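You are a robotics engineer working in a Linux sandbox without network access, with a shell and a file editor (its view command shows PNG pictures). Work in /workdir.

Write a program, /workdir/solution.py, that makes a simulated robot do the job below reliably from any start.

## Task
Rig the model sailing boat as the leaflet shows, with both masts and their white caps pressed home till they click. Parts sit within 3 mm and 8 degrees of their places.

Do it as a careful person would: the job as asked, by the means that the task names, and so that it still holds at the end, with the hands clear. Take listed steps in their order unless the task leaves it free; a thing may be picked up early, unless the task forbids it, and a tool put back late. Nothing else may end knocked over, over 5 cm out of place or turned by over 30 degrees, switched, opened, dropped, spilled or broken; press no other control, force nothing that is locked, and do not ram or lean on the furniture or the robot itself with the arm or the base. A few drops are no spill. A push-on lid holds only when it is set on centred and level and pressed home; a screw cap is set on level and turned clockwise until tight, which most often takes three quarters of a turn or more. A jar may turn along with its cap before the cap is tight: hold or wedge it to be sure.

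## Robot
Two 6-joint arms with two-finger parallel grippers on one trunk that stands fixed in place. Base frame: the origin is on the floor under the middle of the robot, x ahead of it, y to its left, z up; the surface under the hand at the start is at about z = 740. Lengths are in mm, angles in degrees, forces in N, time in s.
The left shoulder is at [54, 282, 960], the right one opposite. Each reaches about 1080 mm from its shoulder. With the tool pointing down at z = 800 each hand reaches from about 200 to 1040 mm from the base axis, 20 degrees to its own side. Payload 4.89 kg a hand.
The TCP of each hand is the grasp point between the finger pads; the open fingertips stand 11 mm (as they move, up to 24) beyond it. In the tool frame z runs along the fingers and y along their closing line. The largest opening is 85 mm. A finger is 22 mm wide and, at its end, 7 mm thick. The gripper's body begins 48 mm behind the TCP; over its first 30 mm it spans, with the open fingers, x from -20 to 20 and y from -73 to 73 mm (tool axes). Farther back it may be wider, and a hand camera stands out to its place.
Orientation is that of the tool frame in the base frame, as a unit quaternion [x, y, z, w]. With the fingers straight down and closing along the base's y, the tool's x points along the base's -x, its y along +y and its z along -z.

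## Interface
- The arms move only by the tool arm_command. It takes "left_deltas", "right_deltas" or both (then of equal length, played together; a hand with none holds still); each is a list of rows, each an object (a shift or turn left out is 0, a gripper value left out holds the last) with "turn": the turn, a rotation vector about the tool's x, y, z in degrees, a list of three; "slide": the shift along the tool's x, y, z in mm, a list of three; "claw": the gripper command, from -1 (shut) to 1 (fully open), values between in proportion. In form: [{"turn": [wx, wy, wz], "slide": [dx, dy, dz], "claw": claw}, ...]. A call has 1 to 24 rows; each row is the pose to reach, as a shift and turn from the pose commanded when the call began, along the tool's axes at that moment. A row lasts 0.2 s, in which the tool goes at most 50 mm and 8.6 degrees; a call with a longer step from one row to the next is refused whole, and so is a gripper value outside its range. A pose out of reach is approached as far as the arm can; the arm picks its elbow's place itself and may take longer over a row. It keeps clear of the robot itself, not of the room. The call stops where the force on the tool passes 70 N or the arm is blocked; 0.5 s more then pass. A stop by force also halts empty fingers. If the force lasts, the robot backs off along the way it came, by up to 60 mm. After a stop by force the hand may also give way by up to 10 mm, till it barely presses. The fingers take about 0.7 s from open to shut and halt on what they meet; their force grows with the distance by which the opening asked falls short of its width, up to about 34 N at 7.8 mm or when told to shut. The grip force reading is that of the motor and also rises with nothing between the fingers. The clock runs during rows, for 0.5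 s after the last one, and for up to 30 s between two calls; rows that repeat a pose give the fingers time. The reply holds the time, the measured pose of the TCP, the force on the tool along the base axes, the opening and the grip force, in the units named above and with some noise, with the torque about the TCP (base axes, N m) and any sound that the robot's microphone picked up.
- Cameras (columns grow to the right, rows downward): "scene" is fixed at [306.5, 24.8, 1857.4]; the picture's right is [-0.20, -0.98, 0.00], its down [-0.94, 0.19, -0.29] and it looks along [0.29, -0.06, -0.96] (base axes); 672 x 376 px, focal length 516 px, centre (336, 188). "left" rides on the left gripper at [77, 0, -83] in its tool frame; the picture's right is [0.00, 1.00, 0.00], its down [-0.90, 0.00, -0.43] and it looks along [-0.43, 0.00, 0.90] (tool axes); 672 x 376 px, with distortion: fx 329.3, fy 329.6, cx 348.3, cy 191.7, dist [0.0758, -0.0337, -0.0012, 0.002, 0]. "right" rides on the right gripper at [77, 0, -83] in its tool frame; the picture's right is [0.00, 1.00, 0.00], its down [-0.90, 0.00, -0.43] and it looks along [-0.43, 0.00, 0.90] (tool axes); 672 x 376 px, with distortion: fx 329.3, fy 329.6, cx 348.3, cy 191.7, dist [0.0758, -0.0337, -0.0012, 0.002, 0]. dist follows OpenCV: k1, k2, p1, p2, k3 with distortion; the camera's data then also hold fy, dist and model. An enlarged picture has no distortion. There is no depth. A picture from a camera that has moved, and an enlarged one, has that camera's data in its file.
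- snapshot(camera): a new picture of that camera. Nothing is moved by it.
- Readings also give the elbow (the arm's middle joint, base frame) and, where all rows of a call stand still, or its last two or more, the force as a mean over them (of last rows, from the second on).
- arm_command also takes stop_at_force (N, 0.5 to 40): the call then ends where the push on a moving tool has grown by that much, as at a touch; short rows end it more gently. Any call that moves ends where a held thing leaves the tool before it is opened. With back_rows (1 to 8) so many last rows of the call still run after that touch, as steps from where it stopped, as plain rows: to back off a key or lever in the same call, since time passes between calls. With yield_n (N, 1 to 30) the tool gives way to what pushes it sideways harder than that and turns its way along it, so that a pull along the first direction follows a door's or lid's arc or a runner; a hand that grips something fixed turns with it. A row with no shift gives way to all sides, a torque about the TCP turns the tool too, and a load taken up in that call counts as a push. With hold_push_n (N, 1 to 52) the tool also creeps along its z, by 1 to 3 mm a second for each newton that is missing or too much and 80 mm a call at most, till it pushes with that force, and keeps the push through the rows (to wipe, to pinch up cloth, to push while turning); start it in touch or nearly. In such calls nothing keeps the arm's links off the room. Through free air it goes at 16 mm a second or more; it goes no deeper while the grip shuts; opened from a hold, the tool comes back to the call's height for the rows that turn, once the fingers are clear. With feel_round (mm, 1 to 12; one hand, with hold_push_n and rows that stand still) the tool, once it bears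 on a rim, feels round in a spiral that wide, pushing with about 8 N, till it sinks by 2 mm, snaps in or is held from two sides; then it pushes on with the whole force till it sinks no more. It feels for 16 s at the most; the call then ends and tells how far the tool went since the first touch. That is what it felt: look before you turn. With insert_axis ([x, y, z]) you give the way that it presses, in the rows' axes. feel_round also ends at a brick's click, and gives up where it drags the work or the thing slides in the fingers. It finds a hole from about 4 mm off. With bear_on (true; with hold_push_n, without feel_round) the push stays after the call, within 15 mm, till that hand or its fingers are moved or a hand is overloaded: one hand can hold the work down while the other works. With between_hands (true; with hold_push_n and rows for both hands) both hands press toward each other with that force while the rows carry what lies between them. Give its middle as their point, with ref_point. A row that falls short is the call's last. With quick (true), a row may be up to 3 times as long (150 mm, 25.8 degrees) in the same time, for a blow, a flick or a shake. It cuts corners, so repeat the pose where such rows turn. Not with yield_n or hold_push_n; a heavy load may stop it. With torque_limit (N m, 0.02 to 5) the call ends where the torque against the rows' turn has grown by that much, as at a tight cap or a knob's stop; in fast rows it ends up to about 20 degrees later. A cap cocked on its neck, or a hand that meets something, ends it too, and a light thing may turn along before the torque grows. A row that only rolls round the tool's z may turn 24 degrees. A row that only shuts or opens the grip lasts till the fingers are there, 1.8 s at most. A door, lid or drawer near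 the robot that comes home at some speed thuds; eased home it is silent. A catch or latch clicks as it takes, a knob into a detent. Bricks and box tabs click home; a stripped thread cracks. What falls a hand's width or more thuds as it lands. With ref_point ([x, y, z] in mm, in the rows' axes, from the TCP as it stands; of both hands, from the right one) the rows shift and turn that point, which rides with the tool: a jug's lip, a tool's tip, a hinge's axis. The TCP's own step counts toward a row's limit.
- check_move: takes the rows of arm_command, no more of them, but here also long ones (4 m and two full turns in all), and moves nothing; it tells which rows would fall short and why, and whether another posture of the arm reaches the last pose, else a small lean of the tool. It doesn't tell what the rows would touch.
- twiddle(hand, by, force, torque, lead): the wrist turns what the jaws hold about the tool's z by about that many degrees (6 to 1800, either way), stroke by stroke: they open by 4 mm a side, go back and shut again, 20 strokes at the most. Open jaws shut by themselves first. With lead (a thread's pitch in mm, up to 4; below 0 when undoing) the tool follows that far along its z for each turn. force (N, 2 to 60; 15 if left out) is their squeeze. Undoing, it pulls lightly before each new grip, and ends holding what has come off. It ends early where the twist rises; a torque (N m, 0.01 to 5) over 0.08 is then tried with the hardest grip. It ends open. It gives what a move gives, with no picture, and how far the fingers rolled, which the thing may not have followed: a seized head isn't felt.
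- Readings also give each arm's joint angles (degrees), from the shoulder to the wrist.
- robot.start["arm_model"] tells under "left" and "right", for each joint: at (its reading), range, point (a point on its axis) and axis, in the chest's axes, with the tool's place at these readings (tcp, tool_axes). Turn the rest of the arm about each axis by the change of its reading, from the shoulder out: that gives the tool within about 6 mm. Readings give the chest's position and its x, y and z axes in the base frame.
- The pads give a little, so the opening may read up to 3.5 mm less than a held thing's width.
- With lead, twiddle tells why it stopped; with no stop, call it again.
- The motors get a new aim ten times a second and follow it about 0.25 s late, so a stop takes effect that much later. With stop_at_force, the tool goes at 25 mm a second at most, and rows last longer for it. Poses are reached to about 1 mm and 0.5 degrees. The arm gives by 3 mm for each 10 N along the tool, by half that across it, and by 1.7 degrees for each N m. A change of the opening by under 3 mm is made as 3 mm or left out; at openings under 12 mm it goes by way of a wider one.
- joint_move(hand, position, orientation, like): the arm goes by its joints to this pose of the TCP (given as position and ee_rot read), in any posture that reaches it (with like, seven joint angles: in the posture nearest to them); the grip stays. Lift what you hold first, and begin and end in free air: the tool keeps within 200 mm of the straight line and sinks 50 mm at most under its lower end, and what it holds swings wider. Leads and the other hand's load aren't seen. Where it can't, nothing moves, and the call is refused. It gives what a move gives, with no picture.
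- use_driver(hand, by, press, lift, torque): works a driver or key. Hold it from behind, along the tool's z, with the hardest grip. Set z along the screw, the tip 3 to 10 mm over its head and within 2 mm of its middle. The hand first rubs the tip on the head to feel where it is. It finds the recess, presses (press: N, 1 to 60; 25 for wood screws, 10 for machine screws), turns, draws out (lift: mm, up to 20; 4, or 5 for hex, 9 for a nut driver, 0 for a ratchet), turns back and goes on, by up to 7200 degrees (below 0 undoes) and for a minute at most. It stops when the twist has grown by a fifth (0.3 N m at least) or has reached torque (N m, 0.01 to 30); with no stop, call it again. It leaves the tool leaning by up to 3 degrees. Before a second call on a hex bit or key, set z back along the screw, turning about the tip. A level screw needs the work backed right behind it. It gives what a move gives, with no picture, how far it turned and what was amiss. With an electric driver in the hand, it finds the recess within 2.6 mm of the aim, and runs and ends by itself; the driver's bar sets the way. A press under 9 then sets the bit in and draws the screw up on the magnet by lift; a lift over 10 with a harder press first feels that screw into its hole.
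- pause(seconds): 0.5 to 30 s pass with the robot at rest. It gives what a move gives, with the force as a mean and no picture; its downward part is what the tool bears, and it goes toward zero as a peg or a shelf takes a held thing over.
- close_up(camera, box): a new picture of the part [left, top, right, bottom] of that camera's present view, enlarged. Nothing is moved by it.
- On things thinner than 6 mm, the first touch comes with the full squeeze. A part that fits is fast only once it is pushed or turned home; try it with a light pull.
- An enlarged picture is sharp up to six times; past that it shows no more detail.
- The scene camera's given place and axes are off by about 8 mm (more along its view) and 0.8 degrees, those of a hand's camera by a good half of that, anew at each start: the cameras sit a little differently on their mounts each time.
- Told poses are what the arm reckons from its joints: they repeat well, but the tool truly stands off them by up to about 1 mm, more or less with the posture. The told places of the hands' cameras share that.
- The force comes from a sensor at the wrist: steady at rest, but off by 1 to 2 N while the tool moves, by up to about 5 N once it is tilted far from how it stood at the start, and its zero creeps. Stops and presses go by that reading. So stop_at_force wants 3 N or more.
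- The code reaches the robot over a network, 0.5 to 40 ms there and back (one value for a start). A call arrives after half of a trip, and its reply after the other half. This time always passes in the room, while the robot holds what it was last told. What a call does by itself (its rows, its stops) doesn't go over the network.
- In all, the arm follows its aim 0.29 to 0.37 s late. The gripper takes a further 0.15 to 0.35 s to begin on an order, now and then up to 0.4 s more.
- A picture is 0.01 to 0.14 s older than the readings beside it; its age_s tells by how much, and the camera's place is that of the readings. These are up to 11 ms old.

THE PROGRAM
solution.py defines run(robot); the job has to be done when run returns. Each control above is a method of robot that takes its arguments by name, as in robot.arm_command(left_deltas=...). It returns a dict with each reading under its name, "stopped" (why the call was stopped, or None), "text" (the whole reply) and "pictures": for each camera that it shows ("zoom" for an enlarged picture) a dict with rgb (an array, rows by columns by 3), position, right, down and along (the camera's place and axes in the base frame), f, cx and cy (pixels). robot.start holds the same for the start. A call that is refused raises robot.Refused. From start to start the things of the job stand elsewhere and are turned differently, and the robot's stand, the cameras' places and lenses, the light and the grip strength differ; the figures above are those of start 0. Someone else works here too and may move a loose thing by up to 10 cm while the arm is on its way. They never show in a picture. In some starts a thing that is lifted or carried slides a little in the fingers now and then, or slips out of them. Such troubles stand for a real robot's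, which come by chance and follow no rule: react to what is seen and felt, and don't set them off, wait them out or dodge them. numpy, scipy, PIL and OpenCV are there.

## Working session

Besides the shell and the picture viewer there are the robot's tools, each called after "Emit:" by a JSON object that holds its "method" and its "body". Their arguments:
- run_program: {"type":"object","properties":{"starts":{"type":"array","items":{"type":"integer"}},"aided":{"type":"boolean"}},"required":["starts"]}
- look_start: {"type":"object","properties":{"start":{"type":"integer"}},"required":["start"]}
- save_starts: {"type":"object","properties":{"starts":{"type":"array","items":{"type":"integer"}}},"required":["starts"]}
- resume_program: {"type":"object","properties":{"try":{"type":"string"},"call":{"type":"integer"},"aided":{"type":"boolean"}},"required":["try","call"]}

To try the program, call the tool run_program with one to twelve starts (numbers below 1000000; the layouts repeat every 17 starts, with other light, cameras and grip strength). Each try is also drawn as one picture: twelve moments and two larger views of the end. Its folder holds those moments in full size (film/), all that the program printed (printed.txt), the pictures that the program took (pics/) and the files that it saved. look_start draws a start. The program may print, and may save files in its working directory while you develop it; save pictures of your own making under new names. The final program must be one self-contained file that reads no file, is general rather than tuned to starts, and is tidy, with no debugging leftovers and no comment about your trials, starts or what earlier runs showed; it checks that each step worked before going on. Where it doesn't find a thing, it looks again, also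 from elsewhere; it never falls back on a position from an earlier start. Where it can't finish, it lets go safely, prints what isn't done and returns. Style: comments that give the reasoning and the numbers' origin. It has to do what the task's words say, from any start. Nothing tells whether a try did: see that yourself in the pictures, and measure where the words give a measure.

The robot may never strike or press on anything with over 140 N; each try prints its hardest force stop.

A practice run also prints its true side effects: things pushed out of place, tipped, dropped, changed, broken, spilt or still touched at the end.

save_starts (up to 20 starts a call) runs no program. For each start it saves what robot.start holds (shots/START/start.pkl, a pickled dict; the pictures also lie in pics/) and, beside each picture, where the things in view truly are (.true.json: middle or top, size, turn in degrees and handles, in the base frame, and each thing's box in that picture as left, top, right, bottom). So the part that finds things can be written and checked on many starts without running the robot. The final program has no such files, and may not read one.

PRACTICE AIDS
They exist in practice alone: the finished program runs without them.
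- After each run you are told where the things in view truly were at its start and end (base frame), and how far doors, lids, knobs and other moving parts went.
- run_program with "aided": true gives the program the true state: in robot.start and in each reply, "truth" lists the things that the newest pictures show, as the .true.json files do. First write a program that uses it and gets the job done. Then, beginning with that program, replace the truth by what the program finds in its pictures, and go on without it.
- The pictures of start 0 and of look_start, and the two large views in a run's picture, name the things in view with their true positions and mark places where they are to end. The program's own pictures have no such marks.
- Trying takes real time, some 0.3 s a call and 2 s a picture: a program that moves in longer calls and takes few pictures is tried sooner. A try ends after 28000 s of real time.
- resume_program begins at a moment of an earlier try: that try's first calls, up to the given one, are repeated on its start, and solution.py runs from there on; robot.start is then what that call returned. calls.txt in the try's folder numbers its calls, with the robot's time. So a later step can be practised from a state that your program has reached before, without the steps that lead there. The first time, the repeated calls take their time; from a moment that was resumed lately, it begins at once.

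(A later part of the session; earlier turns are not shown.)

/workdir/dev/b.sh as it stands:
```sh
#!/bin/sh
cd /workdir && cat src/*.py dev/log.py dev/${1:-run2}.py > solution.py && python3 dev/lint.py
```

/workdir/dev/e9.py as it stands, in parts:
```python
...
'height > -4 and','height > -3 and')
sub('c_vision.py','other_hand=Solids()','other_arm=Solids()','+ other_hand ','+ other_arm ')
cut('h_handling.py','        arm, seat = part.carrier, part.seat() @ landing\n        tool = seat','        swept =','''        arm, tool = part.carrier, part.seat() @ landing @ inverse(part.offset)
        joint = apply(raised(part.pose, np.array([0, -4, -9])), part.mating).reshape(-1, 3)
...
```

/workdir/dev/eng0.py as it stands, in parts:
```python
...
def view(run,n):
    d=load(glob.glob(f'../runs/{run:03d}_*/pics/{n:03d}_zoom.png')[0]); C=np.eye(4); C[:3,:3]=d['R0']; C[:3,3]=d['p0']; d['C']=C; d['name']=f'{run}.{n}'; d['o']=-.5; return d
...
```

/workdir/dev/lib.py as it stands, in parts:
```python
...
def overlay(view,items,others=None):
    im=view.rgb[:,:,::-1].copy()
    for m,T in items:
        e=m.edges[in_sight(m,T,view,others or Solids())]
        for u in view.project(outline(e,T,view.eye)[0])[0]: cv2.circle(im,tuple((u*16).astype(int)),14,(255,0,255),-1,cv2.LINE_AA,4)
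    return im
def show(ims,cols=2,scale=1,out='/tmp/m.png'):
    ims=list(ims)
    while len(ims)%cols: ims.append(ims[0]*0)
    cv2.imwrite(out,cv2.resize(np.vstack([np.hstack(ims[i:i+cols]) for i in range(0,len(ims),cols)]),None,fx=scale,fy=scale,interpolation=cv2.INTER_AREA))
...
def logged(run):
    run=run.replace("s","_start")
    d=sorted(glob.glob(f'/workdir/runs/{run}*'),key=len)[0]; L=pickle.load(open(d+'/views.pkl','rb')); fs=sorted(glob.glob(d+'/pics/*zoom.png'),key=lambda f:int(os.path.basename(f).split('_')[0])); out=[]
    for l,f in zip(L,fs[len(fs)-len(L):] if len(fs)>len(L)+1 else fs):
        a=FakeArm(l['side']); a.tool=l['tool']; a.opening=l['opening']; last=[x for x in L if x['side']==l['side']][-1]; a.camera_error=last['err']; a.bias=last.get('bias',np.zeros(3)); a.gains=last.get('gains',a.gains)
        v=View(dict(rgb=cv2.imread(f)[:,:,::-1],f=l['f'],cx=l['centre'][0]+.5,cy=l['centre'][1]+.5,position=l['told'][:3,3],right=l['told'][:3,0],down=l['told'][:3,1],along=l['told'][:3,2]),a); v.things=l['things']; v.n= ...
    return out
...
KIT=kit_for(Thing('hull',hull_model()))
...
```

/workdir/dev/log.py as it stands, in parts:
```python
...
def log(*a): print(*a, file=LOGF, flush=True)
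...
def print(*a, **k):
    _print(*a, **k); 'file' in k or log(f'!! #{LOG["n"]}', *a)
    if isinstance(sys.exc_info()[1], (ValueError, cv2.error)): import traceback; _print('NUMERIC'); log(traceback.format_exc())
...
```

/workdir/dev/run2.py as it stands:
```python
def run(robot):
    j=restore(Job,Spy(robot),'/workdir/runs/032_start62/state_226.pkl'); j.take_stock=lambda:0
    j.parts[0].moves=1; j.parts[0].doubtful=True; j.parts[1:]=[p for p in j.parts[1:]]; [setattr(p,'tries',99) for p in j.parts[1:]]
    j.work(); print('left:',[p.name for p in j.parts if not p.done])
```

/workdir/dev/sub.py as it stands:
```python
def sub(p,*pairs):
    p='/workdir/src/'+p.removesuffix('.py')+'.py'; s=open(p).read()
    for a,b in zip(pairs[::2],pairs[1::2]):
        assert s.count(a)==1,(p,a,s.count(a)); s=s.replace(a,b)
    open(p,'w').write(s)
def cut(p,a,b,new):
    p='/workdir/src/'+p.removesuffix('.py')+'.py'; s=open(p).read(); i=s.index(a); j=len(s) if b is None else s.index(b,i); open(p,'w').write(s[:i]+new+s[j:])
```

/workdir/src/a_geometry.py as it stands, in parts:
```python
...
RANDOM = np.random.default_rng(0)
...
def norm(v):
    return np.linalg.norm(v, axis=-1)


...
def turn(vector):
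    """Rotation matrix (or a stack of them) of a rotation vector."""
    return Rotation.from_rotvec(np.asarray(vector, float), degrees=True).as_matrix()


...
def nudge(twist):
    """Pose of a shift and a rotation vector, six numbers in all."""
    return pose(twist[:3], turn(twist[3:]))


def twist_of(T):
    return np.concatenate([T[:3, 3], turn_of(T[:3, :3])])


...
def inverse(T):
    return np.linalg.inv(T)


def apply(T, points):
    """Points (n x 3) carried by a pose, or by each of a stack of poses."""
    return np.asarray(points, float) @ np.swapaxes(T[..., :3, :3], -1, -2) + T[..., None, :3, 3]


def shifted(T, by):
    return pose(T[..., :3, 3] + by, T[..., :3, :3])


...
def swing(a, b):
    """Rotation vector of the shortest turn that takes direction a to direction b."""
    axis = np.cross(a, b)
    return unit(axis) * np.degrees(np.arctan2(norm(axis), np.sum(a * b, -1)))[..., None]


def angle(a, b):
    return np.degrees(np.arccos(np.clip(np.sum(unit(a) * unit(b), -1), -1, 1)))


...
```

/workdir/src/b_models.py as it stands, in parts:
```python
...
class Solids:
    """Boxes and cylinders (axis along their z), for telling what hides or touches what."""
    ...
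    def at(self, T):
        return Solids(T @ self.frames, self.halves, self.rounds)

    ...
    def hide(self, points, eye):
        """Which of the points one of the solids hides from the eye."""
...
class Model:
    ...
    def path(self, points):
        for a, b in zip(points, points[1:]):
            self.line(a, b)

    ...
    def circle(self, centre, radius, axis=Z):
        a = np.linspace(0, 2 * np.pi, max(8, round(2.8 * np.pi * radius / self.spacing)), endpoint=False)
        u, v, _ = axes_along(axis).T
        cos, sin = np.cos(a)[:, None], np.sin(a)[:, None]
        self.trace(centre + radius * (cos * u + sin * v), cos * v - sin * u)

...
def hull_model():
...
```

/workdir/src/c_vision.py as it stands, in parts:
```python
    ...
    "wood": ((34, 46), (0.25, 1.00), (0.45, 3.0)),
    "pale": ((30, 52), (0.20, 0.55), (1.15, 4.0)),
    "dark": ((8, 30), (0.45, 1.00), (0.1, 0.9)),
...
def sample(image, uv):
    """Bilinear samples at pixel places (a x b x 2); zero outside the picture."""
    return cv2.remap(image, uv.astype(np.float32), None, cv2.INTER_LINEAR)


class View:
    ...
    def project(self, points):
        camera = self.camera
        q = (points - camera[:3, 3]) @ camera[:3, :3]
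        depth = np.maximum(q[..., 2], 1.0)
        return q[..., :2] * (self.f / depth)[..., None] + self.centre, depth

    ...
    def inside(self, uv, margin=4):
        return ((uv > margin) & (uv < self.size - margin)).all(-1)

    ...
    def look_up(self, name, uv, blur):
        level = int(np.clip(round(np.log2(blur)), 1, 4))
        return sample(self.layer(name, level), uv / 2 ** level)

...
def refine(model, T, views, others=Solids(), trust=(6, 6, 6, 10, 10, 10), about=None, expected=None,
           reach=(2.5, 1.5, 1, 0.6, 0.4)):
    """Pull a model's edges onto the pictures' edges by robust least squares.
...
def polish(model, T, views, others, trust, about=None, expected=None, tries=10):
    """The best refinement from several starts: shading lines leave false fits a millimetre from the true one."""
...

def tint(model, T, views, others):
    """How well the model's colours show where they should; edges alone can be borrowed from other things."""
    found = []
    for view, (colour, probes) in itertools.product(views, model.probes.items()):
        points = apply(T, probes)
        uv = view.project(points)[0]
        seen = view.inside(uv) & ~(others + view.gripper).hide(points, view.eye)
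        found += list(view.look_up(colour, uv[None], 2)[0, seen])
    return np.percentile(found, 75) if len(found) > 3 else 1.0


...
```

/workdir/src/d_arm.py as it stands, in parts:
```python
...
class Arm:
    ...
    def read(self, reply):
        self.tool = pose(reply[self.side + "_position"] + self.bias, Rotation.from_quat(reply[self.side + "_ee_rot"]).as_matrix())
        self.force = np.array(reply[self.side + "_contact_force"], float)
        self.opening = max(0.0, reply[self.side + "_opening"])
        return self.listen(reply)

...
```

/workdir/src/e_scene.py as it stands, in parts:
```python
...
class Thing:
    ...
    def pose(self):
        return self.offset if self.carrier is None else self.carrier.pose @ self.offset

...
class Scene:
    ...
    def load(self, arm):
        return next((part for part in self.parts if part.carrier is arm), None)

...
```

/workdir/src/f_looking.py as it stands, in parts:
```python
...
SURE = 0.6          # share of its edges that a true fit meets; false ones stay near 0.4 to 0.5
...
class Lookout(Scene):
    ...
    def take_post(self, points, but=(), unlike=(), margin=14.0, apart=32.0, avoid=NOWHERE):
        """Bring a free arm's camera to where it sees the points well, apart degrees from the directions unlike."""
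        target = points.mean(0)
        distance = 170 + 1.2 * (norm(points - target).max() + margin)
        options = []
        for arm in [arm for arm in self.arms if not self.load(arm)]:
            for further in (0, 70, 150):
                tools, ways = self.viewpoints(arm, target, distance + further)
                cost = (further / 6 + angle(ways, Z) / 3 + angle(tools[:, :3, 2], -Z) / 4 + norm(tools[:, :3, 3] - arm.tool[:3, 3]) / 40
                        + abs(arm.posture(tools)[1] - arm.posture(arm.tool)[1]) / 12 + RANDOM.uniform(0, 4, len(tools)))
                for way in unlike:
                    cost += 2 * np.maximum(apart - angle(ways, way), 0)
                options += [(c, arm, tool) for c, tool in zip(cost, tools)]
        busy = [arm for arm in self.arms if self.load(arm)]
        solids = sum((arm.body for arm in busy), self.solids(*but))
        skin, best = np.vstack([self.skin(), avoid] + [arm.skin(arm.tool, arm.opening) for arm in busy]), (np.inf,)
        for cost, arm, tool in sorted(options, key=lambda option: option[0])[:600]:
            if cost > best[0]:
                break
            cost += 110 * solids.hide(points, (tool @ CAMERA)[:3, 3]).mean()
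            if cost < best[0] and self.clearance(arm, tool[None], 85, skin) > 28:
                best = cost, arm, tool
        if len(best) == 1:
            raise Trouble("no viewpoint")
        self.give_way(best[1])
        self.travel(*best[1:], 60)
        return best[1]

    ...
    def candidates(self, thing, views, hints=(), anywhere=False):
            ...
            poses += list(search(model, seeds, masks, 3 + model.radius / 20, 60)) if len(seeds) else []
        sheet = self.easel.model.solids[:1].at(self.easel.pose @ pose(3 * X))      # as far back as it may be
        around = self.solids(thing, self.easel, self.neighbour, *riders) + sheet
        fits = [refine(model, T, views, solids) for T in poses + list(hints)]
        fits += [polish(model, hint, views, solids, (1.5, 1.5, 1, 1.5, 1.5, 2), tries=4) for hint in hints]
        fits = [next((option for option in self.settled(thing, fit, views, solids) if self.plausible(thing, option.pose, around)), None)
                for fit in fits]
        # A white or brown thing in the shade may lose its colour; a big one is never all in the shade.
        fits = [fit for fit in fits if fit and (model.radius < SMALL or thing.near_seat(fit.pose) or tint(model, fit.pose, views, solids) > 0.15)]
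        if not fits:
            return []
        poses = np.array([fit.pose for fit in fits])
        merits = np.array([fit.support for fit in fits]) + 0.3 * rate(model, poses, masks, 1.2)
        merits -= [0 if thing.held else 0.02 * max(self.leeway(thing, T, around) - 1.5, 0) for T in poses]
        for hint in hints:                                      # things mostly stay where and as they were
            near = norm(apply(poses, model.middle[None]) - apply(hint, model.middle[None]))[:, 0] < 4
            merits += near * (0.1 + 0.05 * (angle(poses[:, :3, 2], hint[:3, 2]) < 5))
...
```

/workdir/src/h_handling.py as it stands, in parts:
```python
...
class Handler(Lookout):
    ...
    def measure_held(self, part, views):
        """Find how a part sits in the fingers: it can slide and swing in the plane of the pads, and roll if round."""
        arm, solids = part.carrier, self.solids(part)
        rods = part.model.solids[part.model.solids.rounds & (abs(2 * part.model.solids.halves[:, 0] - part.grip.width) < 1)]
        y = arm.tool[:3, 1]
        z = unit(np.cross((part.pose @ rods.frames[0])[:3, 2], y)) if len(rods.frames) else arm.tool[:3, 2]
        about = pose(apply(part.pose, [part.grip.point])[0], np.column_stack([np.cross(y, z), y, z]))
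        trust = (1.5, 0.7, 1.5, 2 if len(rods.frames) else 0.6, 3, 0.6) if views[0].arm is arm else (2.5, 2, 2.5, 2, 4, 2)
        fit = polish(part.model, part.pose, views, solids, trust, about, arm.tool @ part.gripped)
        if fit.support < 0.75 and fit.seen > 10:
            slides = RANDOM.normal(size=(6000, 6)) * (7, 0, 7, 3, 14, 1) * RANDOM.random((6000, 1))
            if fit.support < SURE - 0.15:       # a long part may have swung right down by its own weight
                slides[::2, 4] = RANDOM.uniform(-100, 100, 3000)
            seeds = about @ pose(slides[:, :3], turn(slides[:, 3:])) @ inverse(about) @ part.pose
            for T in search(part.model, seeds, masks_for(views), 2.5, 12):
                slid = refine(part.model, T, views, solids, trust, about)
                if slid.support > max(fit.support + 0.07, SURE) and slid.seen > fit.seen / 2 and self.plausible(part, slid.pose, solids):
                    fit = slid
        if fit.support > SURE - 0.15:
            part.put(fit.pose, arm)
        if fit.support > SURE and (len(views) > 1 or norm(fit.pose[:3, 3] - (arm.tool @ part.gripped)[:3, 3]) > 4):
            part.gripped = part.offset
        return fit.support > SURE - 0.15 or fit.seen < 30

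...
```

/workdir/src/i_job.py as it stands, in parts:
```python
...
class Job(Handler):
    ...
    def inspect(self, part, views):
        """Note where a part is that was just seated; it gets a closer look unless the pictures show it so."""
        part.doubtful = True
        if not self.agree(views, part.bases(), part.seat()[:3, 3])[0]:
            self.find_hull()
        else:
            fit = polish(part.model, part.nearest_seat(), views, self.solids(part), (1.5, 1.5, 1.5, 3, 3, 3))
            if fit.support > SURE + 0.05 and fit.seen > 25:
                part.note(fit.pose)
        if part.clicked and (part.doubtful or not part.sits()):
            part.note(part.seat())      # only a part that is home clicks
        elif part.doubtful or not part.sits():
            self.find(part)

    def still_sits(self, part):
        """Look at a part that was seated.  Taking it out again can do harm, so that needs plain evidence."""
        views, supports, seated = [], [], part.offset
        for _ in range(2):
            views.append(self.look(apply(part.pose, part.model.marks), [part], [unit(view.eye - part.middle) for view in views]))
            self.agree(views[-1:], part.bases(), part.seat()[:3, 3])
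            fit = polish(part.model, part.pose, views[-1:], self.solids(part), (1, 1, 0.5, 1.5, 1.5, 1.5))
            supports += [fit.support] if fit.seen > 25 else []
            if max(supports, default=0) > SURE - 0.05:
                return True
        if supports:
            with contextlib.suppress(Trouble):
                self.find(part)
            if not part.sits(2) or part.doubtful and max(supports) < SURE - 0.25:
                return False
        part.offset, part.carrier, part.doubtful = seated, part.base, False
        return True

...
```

```bash
cd /workdir/dev; cat > q.py <<'E'
from lib import *
import re,collections
def probes(model,T,view,others):
    found=[]
    for colour,pr in model.probes.items():
        p=apply(T,pr); uv=view.project(p)[0]
        seen=view.inside(uv)&~(others+view.gripper).hide(p,view.eye)
        found+=list(view.look_up(colour,uv[None],2)[0,seen])
    return np.array(found)
M={p.name:p.model for p in KIT}; M['hull']=hull_model()
def solids(v,name): 
    return sum((M[n].solids.at(T) for n,T in v.things.items() if n in M and n!=name and T is not None),Solids())
res=collections.defaultdict(list)
runs=[os.path.basename(d) for d in sorted(glob.glob('/workdir/runs/032_*')+glob.glob('/workdir/runs/034_*'))]
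for run in runs:
    V=logged(run.replace('_start','s')); L=open(f'/workdir/runs/{run}/log.txt').read()
    for m in re.finditer(r'inspect (.*) v(\d+)(\+?) (REFOUND)? ?(\S+) \[.*\] (True|False)',L):
        name,n,plus,ref,sup,ok=m.groups(); n=int(n)
        if ref or ok!='True': continue
        vs=V[n:n+1+len(plus)]
        T=vs[0].things[name]; per=[probes(M[name],T,v,solids(v,name)) for v in vs]
        res[name].append((run,n,[p for p in per]))
        # negative: seat while still empty
        rel=inverse(vs[0].things['hull'])@T; neg=[]
        for v in V[30:n-4]:
            if norm(v.things[name][:3,3]-T[:3,3])<100 if v.things.get(name) is not None else True: continue
            S=v.things['hull']@rel
            if not v.inside(v.project(apply(S,M[name].marks))[0]).all() or norm(v.eye-S[:3,3])>330: continue
            neg.append((v,S))
        for v,S in neg[-2:]:
            so=solids(v,name); f=polish(M[name],S,[v],so,(1,1,.5,1.5,1.5,1.5),tries=6)
            res['-'+name].append((run,v.n,f.support,f.seen,probes(M[name],f.pose,v,so)))
    del V
pickle.dump(dict(res),open('/tmp/tint.pkl','wb'))
E
time python3 q.py
cat > q2.py <<'E'
import pickle,numpy as np
np.set_printoptions(precision=2,suppress=True,linewidth=200)
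res=pickle.load(open('/tmp/tint.pkl','rb'))
for n in [k for k in res if k[0]!='-']:
    a=np.array([np.mean(p) for r in res[n] for p in r[2] if len(p)>3])
    neg=[r for r in res.get('-'+n,[]) if r[3]>25]
    s=np.array([r[2] for r in neg]); b=np.array([np.mean(r[4]) for r in neg if len(r[4])>3])
    print(f'{n:14}',len(a),np.sort(a)[:5],np.median(a).round(2),'| neg',len(s),np.sort(s)[-3:],np.sort(b)[-3:], np.median(b).round(2) if len(b) else '')
E
python3 q2.py
```

```text
name board     42 [0.   0.01 0.03 0.1  0.14] 0.85 | neg 1 [0.24] [] 
aft keg        47 [0.32 0.4  0.4  0.41 0.41] 0.83 | neg 10 [0.51 0.53 0.58] [0.02 0.05 0.05] 0.0
forward keg    48 [0.03 0.13 0.2  0.2  0.28] 0.8 | neg 14 [0.47 0.5  0.65] [0.07 0.08 0.15] 0.01
orange thwart  48 [0.   0.   0.01 0.12 0.17] 0.98 | neg 30 [0.31 0.31 0.33] [0.01 0.01 0.03] 0.0
green thwart   48 [0.03 0.03 0.04 0.06 0.07] 0.28 | neg 35 [0.29 0.31 0.37] [0.   0.   0.01] 0.0
yellow thwart  48 [0.03 0.15 0.21 0.22 0.64] 1.0 | neg 47 [0.26 0.26 0.3 ] [0.09 0.09 0.09] 0.03
pole 1         48 [0.67 0.72 0.75 0.78 0.81] 0.94 | neg 36 [0.19 0.2  0.22] [0.19 0.19 0.2 ] 0.04
pole 2         48 [0.74 0.78 0.78 0.78 0.81] 0.95 | neg 47 [0.23 0.23 0.26] [0.07 0.08 0.15] 0.03
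pole 3         48 [0.74 0.75 0.79 0.8  0.83] 0.95 | neg 47 [0.19 0.2  0.23] [0.07 0.1  0.11] 0.03
pole 4         48 [0.68 0.77 0.78 0.79 0.79] 0.95 | neg 47 [0.2  0.23 0.26] [0.11 0.12 0.16] 0.03
pole 5         48 [0.63 0.64 0.77 0.78 0.8 ] 0.95 | neg 47 [0.2  0.2  0.21] [0.15 0.15 0.16] 0.0
pole 6         48 [0.63 0.72 0.81 0.81 0.82] 0.94 | neg 47 [0.27 0.28 0.3 ] [0.17 0.17 0.18] 0.03
steering oar   48 [0.35 0.43 0.54 0.64 0.66] 0.88 | neg 24 [0.28 0.3  0.3 ] [0.06 0.06 0.21] 0.03
mainsail       48 [0.18 0.22 0.25 0.25 0.29] 0.81 | neg 2 [0.19 0.25] [0.3  0.37] 0.34
foresail       48 [0.09 0.15 0.16 0.19 0.31] 0.73 | neg 12 [0.28 0.28 0.29] [0.18 0.22 0.26] 0.14
mainsail's cap 48 [0.8  0.86 0.92 0.96 0.97] 1.0 | neg 43 [0.43 0.44 0.47] [0.74 0.84 0.93] 0.12
foresail's cap 48 [0.61 0.69 0.94 0.96 0.97] 1.0 | neg 44 [0.37 0.4  0.54] [0.5  0.9  0.96] 0.1
real	1m31.873s
user	1m27.190s
sys	0m2.898s
```

```bash
cd /workdir/dev; cat > q2.py <<'E'
import pickle,numpy as np
np.set_printoptions(precision=2,suppress=True,linewidth=200)
res=pickle.load(open('/tmp/tint.pkl','rb'))
for n in [k for k in res if k[0]!='-']:
    rows=[(np.percentile(np.concatenate(r[2]),75),np.percentile(np.concatenate(r[2]),50),r[0][-2:],r[1],[round(float(np.mean(p)),2) if len(p) else None for p in r[2]]) for r in res[n]]
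    rows.sort()
    neg=[np.percentile(r[4],75) for r in res.get('-'+n,[]) if len(r[4])>3]
    if 'pole' in n and n!='pole 1': continue
    print(n,[(round(float(a),2),round(float(b),2),c,d,e) for a,b,c,d,e in rows[:4]],'NEG',np.sort(neg)[-3:])
E
python3 q2.py; grep -n "^SURE\|^SMALL" ../src/*.py
```

```text
name board [(0.0, 0.0, '78', 63, [0.5, 0.0]), (0.11, 0.0, '66', 50, [0.16, 0.03]), (0.24, 0.11, '74', 50, [0.23, 0.1]), (0.5, 0.07, '67', 54, [0.01, 0.55])] NEG []
aft keg [(1.0, 0.22, '66', 69, [0.46]), (1.0, 0.5, '75', 100, [0.4, 0.53]), (1.0, 0.63, '70', 60, [0.55, 0.74]), (1.0, 0.63, '71', 64, [0.78, 0.32])] NEG [0.01 0.02 0.04]
forward keg [(0.61, 0.0, '70', 70, [0.51, 0.03]), (0.98, 0.41, '73', 69, [0.75, 0.13]), (0.99, 0.52, '79', 88, [0.5, 0.56]), (1.0, 0.66, '74', 79, [0.48, 0.64])] NEG [0.   0.03 0.16]
orange thwart [(0.27, 0.16, '64', 79, [0.12, 0.22]), (0.58, 0.23, '51', 88, [0.61, 0.01]), (0.69, 0.06, '68', 102, [0.0, 0.68]), (0.74, 0.65, '73', 79, [0.7, 0.38])] NEG [0. 0. 0.]
green thwart [(0.07, 0.0, '51', 98, [0.1, 0.06]), (0.16, 0.02, '64', 89, [0.1, 0.09]), (0.18, 0.01, '73', 89, [0.11, 0.08]), (0.19, 0.07, '78', 115, [0.03, 0.32])] NEG [0. 0. 0.]
yellow thwart [(1.0, 0.6, '68', 122, [0.03, 1.0]), (1.0, 0.86, '64', 99, [1.0, 0.21]), (1.0, 0.99, '60', 108, [1.0, 0.15]), (1.0, 0.99, '73', 99, [1.0, 0.22])] NEG [0.06 0.07 0.07]
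pole 1 [(1.0, 0.83, '71', 114, [0.88, 0.75]), (1.0, 0.92, '62', 203, [0.95, 0.67]), (1.0, 0.97, '79', 134, [0.97, 0.72]), (1.0, 0.97, '69', 152, [0.92, 0.87])] NEG [0.01 0.02 0.05]
steering oar [(1.0, 0.77, '72', 182, [0.8, 0.43]), (1.0, 0.82, '71', 178, [0.88, 0.35]), (1.0, 0.85, '70', 176, [0.67, 0.66]), (1.0, 1.0, '50', 170, [0.73, 0.97])] NEG [0.   0.04 0.11]
mainsail [(1.0, 0.55, '70', 194, [0.83, 0.22]), (1.0, 0.59, '67', 186, [0.83, 0.18]), (1.0, 0.79, '65', 246, [0.8, 0.29]), (1.0, 0.83, '59', 182, [0.84, 0.38])] NEG [0.77 1.  ]
foresail [(0.95, 0.0, '51', 200, [0.34, 0.33]), (1.0, 0.0, '78', 217, [0.66, 0.16]), (1.0, 0.0, '61', 214, [0.09, 0.75]), (1.0, 0.09, '64', 193, [0.73, 0.19])] NEG [0.05 0.18 0.37]
mainsail's cap [(1.0, 1.0, '50', 202, [0.96, 1.0]), (1.0, 1.0, '51', 210, [1.0, 1.0]), (1.0, 1.0, '58', 209, [1.0, 1.0]), (1.0, 1.0, '59', 204, [0.99, 1.0])] NEG [1. 1. 1.]
foresail's cap [(1.0, 1.0, '50', 212, [1.0, 0.61]), (1.0, 1.0, '51', 226, [1.0, 1.0]), (1.0, 1.0, '58', 219, [1.0, 1.0]), (1.0, 1.0, '59', 240, [1.0, 0.94])] NEG [1. 1. 1.]
../src/f_looking.py:5:SURE = 0.6          # share of its edges that a true fit meets; false ones stay near 0.4 to 0.5
../src/f_looking.py:7:SMALL = 25.0        # from afar, a thing of less radius can't be told upright from upside down
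```

```bash
cd /workdir/dev; cat > q.py <<'E'
from lib import *
b=KIT[0].model
ims=[]
for run,n in (('032s66',50),('034s74',50),('032s67',54)):
    V=logged(run)
    for v in V[n:n+2]:
        im=overlay(v,[(b,v.things['name board'])])
        for u in v.project(apply(v.things['name board'],b.probes['pale']))[0]: cv2.circle(im,tuple(u.astype(int)),3,(255,255,0),-1)
        ims.append(im)
        rgb=np.minimum(v.rgb*v.arm.gains,255).astype(np.float32); hsv=cv2.cvtColor(rgb,cv2.COLOR_RGB2HSV)
        tb=(hsv[...,0]>62)&(hsv[...,0]<170)
        s=sample(hsv,v.project(apply(v.things['name board'],b.probes['pale']))[0][None])[0]
        print(run,np.median(s,0),tb.mean(),np.percentile(hsv[...,2][tb],70) if tb.any() else 0, angle(v.things['name board'][:3,1],v.eye-v.things['name board'][:3,3]))
show(ims,2,0.8)
E
python3 q.py
```

```text
032s66 [39.25  0.72 84.31] 0.07072782816830436 55.0 95.43395173338843
032s66 [39.37  0.76 74.27] 0.02174666162761401 45.0 89.38816598239936
034s74 [38.87  0.68 87.84] 0.11482741244646007 66.4442 92.67104545094807
034s74 [38.9   0.69 83.53] 0.1347159234063996 67.22689 89.37391650409884
032s67 [39.17  0.75 73.75] 0.12240567523305619 54.0 94.20136384375856
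032s67 [41.35  0.66 83.67] 0.18485449735449735 52.0 138.27657560686023
```

View /tmp/m.png

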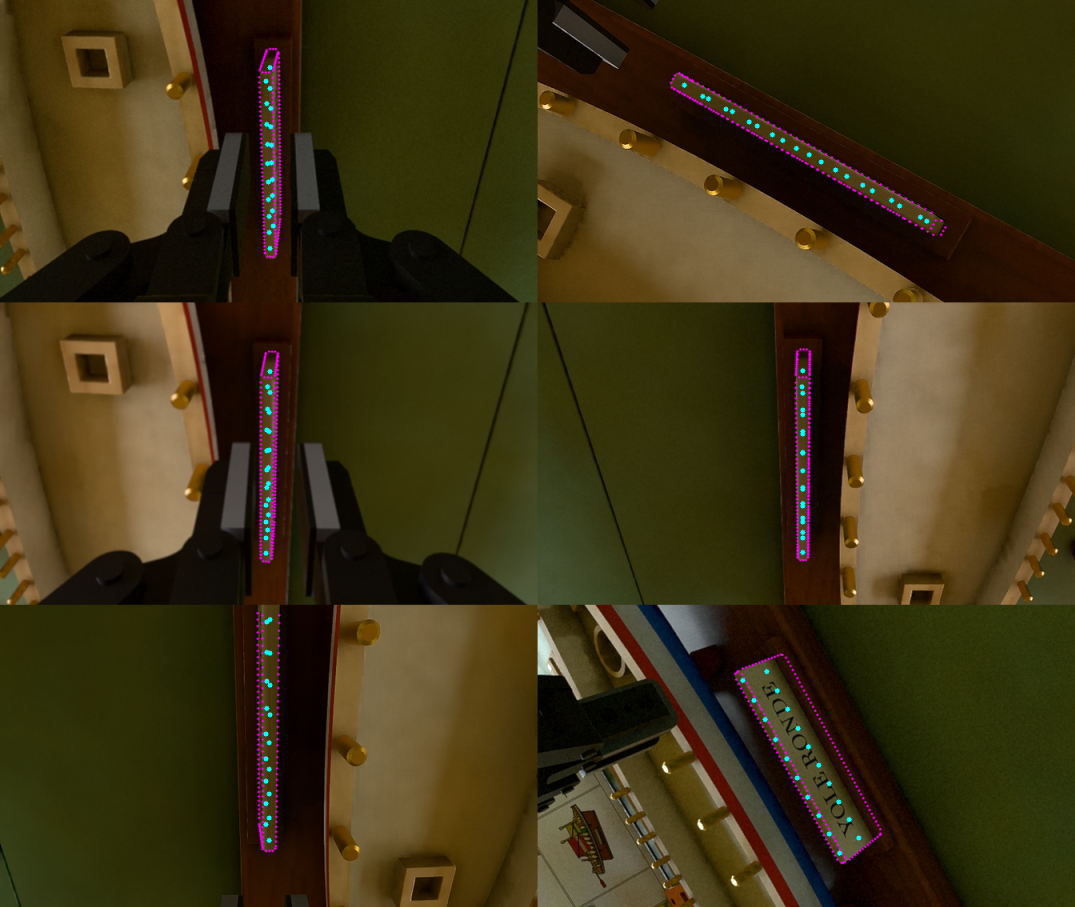

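```bash
cd /workdir/dev; cat > q.py <<'E'
from lib import *
V=logged('034s78')
b=KIT[0].model; h=hull_model()
g=inverse(V[45].tool)@V[45].things['name board']
for n in (47,49,51,53):
    vs=V[n:n+2]; T=vs[0].tool@g; so=h.solids.at(vs[0].things['hull'])
    tool=vs[0].tool; about=pose(apply(T,[(49,0,14)])[0],tool[:3,:3]); about2=pose(apply(T,[(-49,0,14)])[0],tool[:3,:3])
    about=min((about,about2),key=lambda a:norm(a[:3,3]-tool[:3,3]))
    trust=np.array((1.5,.7,1.5,.6,3,.6))
    for k in range(8):
        tw=RANDOM.normal(size=6)*trust*(0.8*k/8)
        f=refine(b,about@nudge(tw)@inverse(about)@T,vs,so,trust,about,T,*([(1.2,.8,.5,.4)] if k else []))
        print(n,round(f.support,2),twist_of(inverse(about)@f.pose@inverse(T)@about).round(1), np.sqrt(np.diag(inverse(f.weight))).round(2))
E
python3 q.py; grep -n "class Solids" -A40 ../src/b_models.py | grep -n "rounds"
```

```text
47 0.72 [ 1.4  0.1  0.2 -0.1 -0.9 -0.1] [0.49 0.09 0.55 0.17 0.5  0.09]
47 0.73 [ 0.5  0.1  0.4 -0.  -0.5 -0.1] [0.75 0.1  0.7  0.17 0.72 0.09]
47 0.72 [ 0.2  0.2 -0.1  0.  -0.8 -0.1] [0.69 0.1  0.86 0.17 0.85 0.1 ]
47 0.74 [ 0.3  0.1  0.4 -0.  -0.4 -0.1] [0.75 0.1  0.68 0.17 0.71 0.1 ]
47 0.73 [ 0.5  0.1  0.3 -0.  -0.6 -0.1] [0.77 0.1  0.76 0.17 0.78 0.1 ]
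47 0.72 [ 0.2  0.2 -0.1  0.  -0.8 -0.1] [0.7  0.1  0.85 0.17 0.86 0.1 ]
47 0.66 [ 0.9  0.  -0.4 -0.1 -2.1  0.1] [0.54 0.1  0.8  0.2  0.72 0.11]
47 0.63 [ 1.1 -0.   0.3 -0.4  2.6  0.7] [0.66 0.1  0.67 0.23 0.71 0.11]
49 0.69 [-0.7  0.3  1.7 -0.3  0.8 -0. ] [0.41 0.12 0.49 0.19 0.45 0.13]
49 0.69 [-0.9  0.4  0.7 -0.2 -0.1 -0.2] [0.42 0.12 0.55 0.19 0.5  0.12]
49 0.68 [-0.7  0.4  0.7 -0.1  0.  -0.1] [0.41 0.12 0.55 0.19 0.5  0.12]
49 0.69 [-0.6  0.3  1.4 -0.2  0.6 -0. ] [0.41 0.12 0.53 0.19 0.49 0.13]
49 0.68 [-0.7  0.3  1.5 -0.3  0.5 -0.1] [0.44 0.12 0.51 0.19 0.48 0.13]
49 0.68 [-1.   0.4  1.4 -0.2  0.5 -0.2] [0.43 0.12 0.52 0.19 0.48 0.13]
49 0.65 [-0.2  0.4 -0.1  0.1 -1.8  0.1] [0.51 0.13 0.62 0.2  0.68 0.14]
49 0.7 [ 0.1  0.2  1.8 -0.7  1.5  0.3] [0.37 0.11 0.42 0.22 0.39 0.12]
51 0.71 [-0.8  0.4  1.9 -0.2  0.6 -0.2] [0.37 0.12 0.51 0.19 0.47 0.12]
51 0.66 [-0.5  0.4  0.2 -0.1 -0.3 -0.1] [0.4  0.12 0.66 0.18 0.54 0.12]
51 0.65 [-0.5  0.4 -0.7 -0.  -0.8 -0.1] [0.42 0.12 0.66 0.18 0.53 0.12]
51 0.65 [-0.3  0.4 -0.1 -0.  -0.4 -0.1] [0.4  0.12 0.67 0.19 0.54 0.12]
51 0.66 [-0.6  0.4  0.9 -0.1  0.  -0.1] [0.39 0.12 0.64 0.19 0.52 0.12]
51 0.67 [-0.8  0.4  1.4 -0.2  0.1 -0.2] [0.36 0.12 0.61 0.18 0.54 0.12]
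51 0.63 [-0.5  0.6  0.3  0.2  0.2 -0.1] [0.48 0.12 0.67 0.19 0.57 0.13]
51 0.69 [-0.7  0.5  1.6  0.   0.6 -0.1] [0.43 0.13 0.53 0.19 0.49 0.12]
53 0.71 [-0.4  0.1  1.3 -0.3  0.4 -0.2] [0.37 0.11 0.54 0.18 0.46 0.11]
53 0.69 [-0.5  0.2  0.9 -0.3  0.2 -0.3] [0.42 0.12 0.59 0.18 0.5  0.11]
53 0.69 [-0.5  0.2  0.8 -0.2  0.1 -0.3] [0.43 0.12 0.6  0.18 0.51 0.12]
53 0.7 [-0.5  0.2  1.2 -0.3  0.3 -0.3] [0.4  0.11 0.55 0.18 0.47 0.11]
53 0.7 [-0.2  0.1  1.3 -0.3  0.6 -0.2] [0.37 0.11 0.5  0.19 0.41 0.11]
53 0.69 [-0.8  0.2  0.6 -0.3 -0.2 -0.3] [0.45 0.12 0.62 0.18 0.53 0.12]
53 0.69 [-0.7  0.2  0.8 -0.3 -0.  -0.3] [0.45 0.12 0.61 0.18 0.52 0.12]
53 0.62 [-0.4  0.2  0.7 -0.3 -3.4 -0.3] [0.49 0.12 0.72 0.18 0.81 0.12]
4:9-    def __init__(self, frames=(), halves=(), rounds=()):
7:12-        self.rounds = np.array(rounds, bool)
12:17-                      np.concatenate([self.rounds, other.rounds]))
15:20-        return Solids(self.frames[keep], self.halves[keep], self.rounds[keep])
18:23-        return Solids(T @ self.frames, self.halves, self.rounds)
21:26-        return Solids(self.frames, self.halves + by, self.rounds)
36:41-        q, r = near.local(points), near.rounds
```

```bash
cd /workdir; grep -n "paint(" src/b_models.py | cut -c1-150; grep -n "def viewpoints" -A14 src/f_looking.py; grep -n "def swing" -A5 src/a_geometry.py; cat dev/rs.sh; ls dev
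```

```text
152:    def paint(self, colour, points):
247:        m.paint("wood", np.column_stack([x, side * half_beam(x) * 0.7, 75 + 0 * x]))
248:    m.paint("dark", patch(steps(-155, 155, 30), (-68, 58), [STAND]))
249:    m.paint("table", np.vstack([patch((-290, 280), (-30, 0, 30), [0]), patch((-210, 215), (-75, 75), [0]),
268:        m.paint("wood", patch(x + steps(-0.4 * length, 0.4 * length, 45), y + steps(-0.4 * width, 0.4 * width, 45), [8]))
275:    m.paint("table", np.vstack([patch([-62], steps(-190, 200, 40), [0]), patch((-135, 45), steps(260, 440, 45), [0]),
288:    m.paint("table", patch(steps(90, 210, 30), (-222, 222), [0]))
307:    m.paint("brown", np.vstack([patch((-6, 0, 6), (-6, 0, 6), (-16, 0, 16))]))
324:    m.paint("white", np.vstack([patch((-5, 0, 5), (-5, 0, 5), (4, 11)), patch((-2, 0, 2), (-2, 0, 2), [17])]))
333:    m.paint("pale", patch(steps(-50, 50, 12), [0], (-2, 15)))
345:    m.paint(colour, patch((-10, 10), steps(-spread - 5, spread + 5, 10), [0]))
361:    m.paint("brown", np.vstack([patch((-2, 2), steps(12, 126, 12), [0]), patch((-6, 6), (-3, 3), [3])]))
362:    m.paint("white", patch((-2, 2), (134, 139, 144), [0]))
381:    m.paint("red", apply(loom, patch(steps(-126, -90, 9), [0], (-7, 0, 7))))
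382:    m.paint("wood", patch((-4, 4), (-4, 4), (6, 32)))
383:    m.paint("dark", apply(loom, patch(list(steps(-66, -14, 9)) + [14, 24], [0], [0])))
419:            m.paint("teal", patch([x], [0], (z - 5, z + 5)))
420:        m.paint(colour, foot + np.array([0.07, 0.66, 0.8, 0.94])[:, None] * (head - foot))
422:            m.paint("white", patch([x], [0], (z - 5, z + 5)))
423:    m.paint("wood", patch([0], [0], steps(-22, top - 4, 14)))
43:    def viewpoints(self, arm, target, distance):
44-        slant, bearing, yaw = patch((5, 20, 35, 50), range(0, 360, 30), range(0, 360, 30)).T
45-        ways = (turn(bearing[:, None] * Z) @ turn(slant[:, None] * Y))[:, :, 2]
46-        tools = sighting(target, ways, yaw, distance)
47-        ok = arm.reaches(tools, 8) & (tools[:, 2, 2] < -0.55)
48-        return tools[ok], ways[ok]
49-
50-    def take_post(self, points, but=(), unlike=(), margin=14.0, apart=32.0, avoid=NOWHERE):
51-        """Bring a free arm's camera to where it sees the points well, apart degrees from the directions unlike."""
52-        target = points.mean(0)
53-        distance = 170 + 1.2 * (norm(points - target).max() + margin)
54-        options = []
55-        for arm in [arm for arm in self.arms if not self.load(arm)]:
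56-            for further in (0, 70, 150):
57-                tools, ways = self.viewpoints(arm, target, distance + further)
109:def swing(a, b):
110-    """Rotation vector of the shortest turn that takes direction a to direction b."""
111-    axis = np.cross(a, b)
112-    return unit(axis) * np.degrees(np.arctan2(norm(axis), np.sum(a * b, -1)))[..., None]
113-
114-
#!/bin/sh
# rs.sh RUN CALL : build a dev solution that resumes from a checkpoint
cat > /workdir/dev/run2.py <<EOF
def run(robot):
    j=restore(Job,Spy(robot),'/workdir/runs/$1/state_$2.pkl'); j.take_stock=lambda:0
    $3
    j.work(); print('left:',[p.name for p in j.parts if not p.done])
EOF
/workdir/dev/b.sh run2
b.sh
ba.py
base0.py
cal.pkl
e.py
e1.py
e2.py
e3.py
e4.py
e5.py
e6.py
e7.py
e8.py
e9.py
eng0.py
hull.pkl
lg.sh
lib.py
lint.py
log.py
log_handling.txt
mast.pkl
mh.py
mm.py
mont.py
mp.py
old_handling.txt
ortho.py
q.py
q2.py
rs.sh
run1.py
run2.py
run3.py
run5.py
scene0.pkl
scene1.pkl
scene10.pkl
scene11.pkl
scene12.pkl
scene14.pkl
scene2.pkl
scene3.pkl
scene4.pkl
scene5.pkl
scene7.pkl
scene8.pkl
sub.py
survey0.py
survey1.py
survey2.py
t1.py
t10.py
t11.py
t12.py
t13.py
t14.py
t15.py
t16.py
t2.py
t3.py
t4.py
t5.py
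t6.py
t7.py
t8.py
t9.py
top.py
v.py
```

```bash
cd /workdir/dev; cat > e.py <<'E'
from sub import *
sub('c_vision','"pale": ((30, 52), (0.20, 0.55), (1.15, 4.0)),','"pale": ((30, 52), (0.20, 0.70), (1.15, 4.0)),')
sub('f_looking','''        options = []
        for arm in [arm for arm in self.arms if not self.load(arm)]:''','''        # Seen edge on, the board looks just like its slot.
        faces, options = [np.linalg.svd(points - target)[2][2] for part in but if len(but) == 1 and part.slotted], []
        for arm in [arm for arm in self.arms if not self.load(arm)]:''',
'''                    cost += 2 * np.maximum(apart - angle(ways, way), 0)
''','''                    cost += 2 * np.maximum(apart - angle(ways, way), 0)
                for face in faces:
                    cost += 2 * np.maximum(25 - abs(angle(ways, face) - 90), 0)
''',
'''tint(model, fit.pose, views, solids) > 0.15)]''','''tinted(model, fit.pose, views, solids))]''')
sub('c_vision','''def tint(model, T, views, others):
    """How well the model's colours show where they should; edges alone can be borrowed from other things."""''',
'''def tinted(model, T, views, others):
    """Do the model's colours show where they should?  Edges alone can be borrowed from other things."""''',
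'''    return np.percentile(found, 75) if len(found) > 3 else 1.0''','''    return len(found) < 4 or np.percentile(found, 75) > 0.15''')
sub('h_handling','''                slid = refine(part.model, T, views, solids, trust, about)
''','''                if not len(rods.frames):        # a flat face stays flat on its pad
                    T = pose(about[:3, 3], turn(swing(T[:3, :3] @ part.grip.tool[:3, 1], y))) @ shifted(T, -about[:3, 3])
                slid = refine(part.model, T, views, solids, trust, about)
''')
sub('i_job','''            if fit.support > SURE + 0.05 and fit.seen > 25:
''','''            if fit.support > SURE + 0.05 and fit.seen > 25 and tinted(part.model, fit.pose, views, self.solids(part)):
''','''            if max(supports, default=0) > SURE - 0.05:
''','''            if fit.seen > 25 and fit.support > SURE - 0.05 and tinted(part.model, fit.pose, views[-1:], self.solids(part)):
''')
E
python3 e.py; cd ..; grep -n "tint(" src/*.py dev/log.py; dev/rs.sh 034_start78 80 "j.parts[1:]=[]"
```

```text
lint [] 2628
```

Emit:
{"method": "resume_program", "body": {"try": "034_start78", "call": 80}}

```text
start 78: the program ran to its end; ended at 289 s after 54 calls; force stops 0; side effects: none; picture: runs/035_start78/film.png
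truly, at the start (base frame, mm): model boat hull middle [675.0, 66.0, 790.0], turned 90.0 degrees; hiking pole middle [533.0, -350.0, 763.0], turned 90.0 degrees; hiking pole middle [533.0, -318.0, 763.0], turned 90.0 degrees; hiking pole middle [533.0, -286.0, 763.0], turned 90.0 degrees; hiking pole middle [533.0, -254.0, 763.0], turned 90.0 degrees; hiking pole middle [533.0, -222.0, 763.0], turned 90.0 degrees; hiking pole middle [533.0, -190.0, 763.0], turned 90.0 degrees; thwart middle [480.0, -91.0, 761.0], turned 94.0 degrees; thwart middle [485.0, -45.0, 761.0], turned 90.0 degrees; thwart middle [484.0, 51.0, 751.0], turned 93.0 degrees; water keg middle [543.0, 200.0, 758.0], turned -30.0 degrees; name board middle [485.0, 215.0, 764.0], turned 90.0 degrees; steering oar middle [730.0, 434.0, 782.0], turned 90.0 degrees; mainsail middle [496.0, 446.0, 773.0], turned 70.0 degrees; foresail middle [644.0, 445.0, 837.0], turned 90.0 degrees; masthead cap middle [851.0, 240.0, 749.0], turned 62.0 degrees
truly, at the end (base frame, mm): model boat hull middle [675.0, 66.0, 790.0], turned 90.0 degrees; hiking pole middle [533.0, -350.0, 763.0], turned 90.0 degrees; hiking pole middle [533.0, -318.0, 763.0], turned 90.0 degrees; hiking pole middle [533.0, -286.0, 763.0], turned 90.0 degrees; hiking pole middle [533.0, -254.0, 763.0], turned 90.0 degrees; hiking pole middle [533.0, -222.0, 763.0], turned 90.0 degrees; hiking pole middle [533.0, -190.0, 763.0], turned 90.0 degrees; thwart middle [480.0, -91.0, 761.0], turned 94.0 degrees; thwart middle [485.0, -45.0, 761.0], turned 90.0 degrees; thwart middle [484.0, 51.0, 751.0], turned 93.0 degrees; water keg middle [543.0, 200.0, 758.0], turned -30.0 degrees; water keg middle [379.0, 311.0, 758.0], turned -109.0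 degrees; name board middle [736.0, 65.0, 776.0], turned -90.0 degrees; steering oar middle [730.0, 434.0, 782.0], turned 90.0 degrees; mainsail middle [496.0, 446.0, 773.0], turned 70.0 degrees; foresail middle [644.0, 445.0, 837.0], turned 90.0 degrees
left: []
```

```bash
cd /workdir; cut -c1-200 runs/035_start78/log.txt | head -30; dev/rs.sh 034_start78 124 "j.parts[1:]=[]"
```

```text
 plan name board cost 8 0s left pt [49.  0. 14.] w6 c0 tilt 0  left pt [49.  0. 14.] w6 c0 tilt 6
  cand name board v0-0  [0.8  0.91 0.87] [484.6 214.9 764. ] yaw -90.4 tilt 0.0 0.2s
 picked name board #86 o6.1
  line v1 #90 0.80 miss [-2.7  0.6 25.1] [-1.5  0.5 30.2] hand [ 0.7  1.   1.8 -0.1 -2.5  0.3]
  line v2 #95 0.74/0.63 miss [ 0.8 -1.5 25. ] [-0.5 -1.6 20.3] hand [ 1.6  1.2  0.2 -0.1 -0.   0.2]
  line v4 #98 0.73/0.73 miss [-1.7 -0.2 12. ] [-1.7 -0.2 11.3] hand [ 1.6  1.4 -0.5 -1.2  0.4 -0. ]
   #99  [741.9, 114.0, 812.4] F[0.6, 0.1, 0.3] o6.1 F by as much as was asked; the commanded pose now lies on th
  line v6 #101 0.61/0.60 miss [ 0.5  0.7 -2.7] [ 1.   0.7 -1.6] hand [ 1.6  0.9  0.  -0.2 -0.3  0.3]
  cand name board v10-11  [0.83 0.78 0.63] [738.4  64.8 775.9] yaw 89.8 tilt 4.7 0.5s
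  ink 0.163
  ink 0.017
  inspect name board v8+ REFOUND 0.80/0.66 [ 0.8 -2.3 -0.7  4.9  0.   0. ] False 
== name board done=False call 111 t=240
   shut empty #114
   #115  [739.1, 64.0, 816.7] F[0.7, 0.0, 0.8] o0.0 F by as much as was asked; the commanded pose now lies on th
   #118  [736.0, 63.6, 816.6] F[0.0, 1.8, 6.7] o0.0 
  inspect name board v12  0.86 [ 0.4  1.  -0.6  1.5  0.4 -0.1] True 
== name board done=True call 122 t=263
  hull [669.   64.6 740.1] yaw 89.9 tilt 0.2
!! #134 left: []
lint [] 2628
```

Emit:
{"method": "resume_program", "body": {"try": "034_start78", "call": 124}}

```text
start 78: the program ran to its end; ended at 2054 s after 1039 calls; force stops 1, the hardest at 95 N; side effects: none; picture: runs/036_start78/film.png
truly, at the start (base frame, mm): model boat hull middle [675.0, 66.0, 790.0], turned 90.0 degrees; hiking pole middle [533.0, -350.0, 763.0], turned 90.0 degrees; hiking pole middle [533.0, -318.0, 763.0], turned 90.0 degrees; hiking pole middle [533.0, -286.0, 763.0], turned 90.0 degrees; hiking pole middle [533.0, -254.0, 763.0], turned 90.0 degrees; hiking pole middle [533.0, -222.0, 763.0], turned 90.0 degrees; hiking pole middle [533.0, -190.0, 763.0], turned 90.0 degrees; thwart middle [480.0, -91.0, 761.0], turned 94.0 degrees; thwart middle [485.0, -45.0, 761.0], turned 90.0 degrees; thwart middle [484.0, 51.0, 751.0], turned 93.0 degrees; water keg middle [543.0, 200.0, 758.0], turned -30.0 degrees; name board middle [485.0, 215.0, 764.0], turned 90.0 degrees; steering oar middle [730.0, 434.0, 782.0], turned 90.0 degrees; mainsail middle [496.0, 446.0, 773.0], turned 70.0 degrees; foresail middle [644.0, 445.0, 837.0], turned 90.0 degrees; masthead cap middle [851.0, 240.0, 749.0], turned 62.0 degrees
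truly, at the end (base frame, mm): model boat hull middle [688.0, 69.0, 790.0], turned 85.0 degrees; hiking pole middle [533.0, -350.0, 763.0], turned 90.0 degrees; hiking pole middle [533.0, -318.0, 763.0], turned 90.0 degrees; hiking pole middle [533.0, -286.0, 763.0], turned 90.0 degrees; hiking pole middle [533.0, -254.0, 763.0], turned 90.0 degrees; hiking pole middle [533.0, -222.0, 763.0], turned 90.0 degrees; hiking pole middle [533.0, -190.0, 763.0], turned 90.0 degrees; thwart middle [480.0, -91.0, 761.0], turned 94.0 degrees; thwart middle [485.0, -45.0, 761.0], turned 90.0 degrees; thwart middle [484.0, 51.0, 751.0], turned 93.0 degrees; water keg middle [543.0, 200.0, 758.0], turned -30.0 degrees; water keg middle [379.0, 311.0, 758.0], turned -109.0 degrees; name board middle [727.0, 86.0, 767.0], turned -95.0 degrees; steering oar middle [730.0, 434.0, 782.0], turned 90.0 degrees; mainsail middle [496.0, 446.0, 773.0], turned 70.0 degrees; foresail middle [645.0, 445.0, 837.0], turned 90.0 degrees
advance: no way was found to grip the name board
advance: no way was found to grip the name board
advance: the name board is not where it was
advance: the fingers missed the name board
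advance: the name board is not where it was
advance: no way was found to grip the name board
advance: the left arm fell short of its goal
advance: no way was found to grip the name board
advance: the name board is not where it was
advance: the left arm fell short of its goal
advance: the name board was not found
advance: the name board is not where it was
advance: the left arm was stopped on its way
advance: no way was found to grip the name board
advance: the name board is not where it was
advance: the name board is not where it was
left: ['name board']
```

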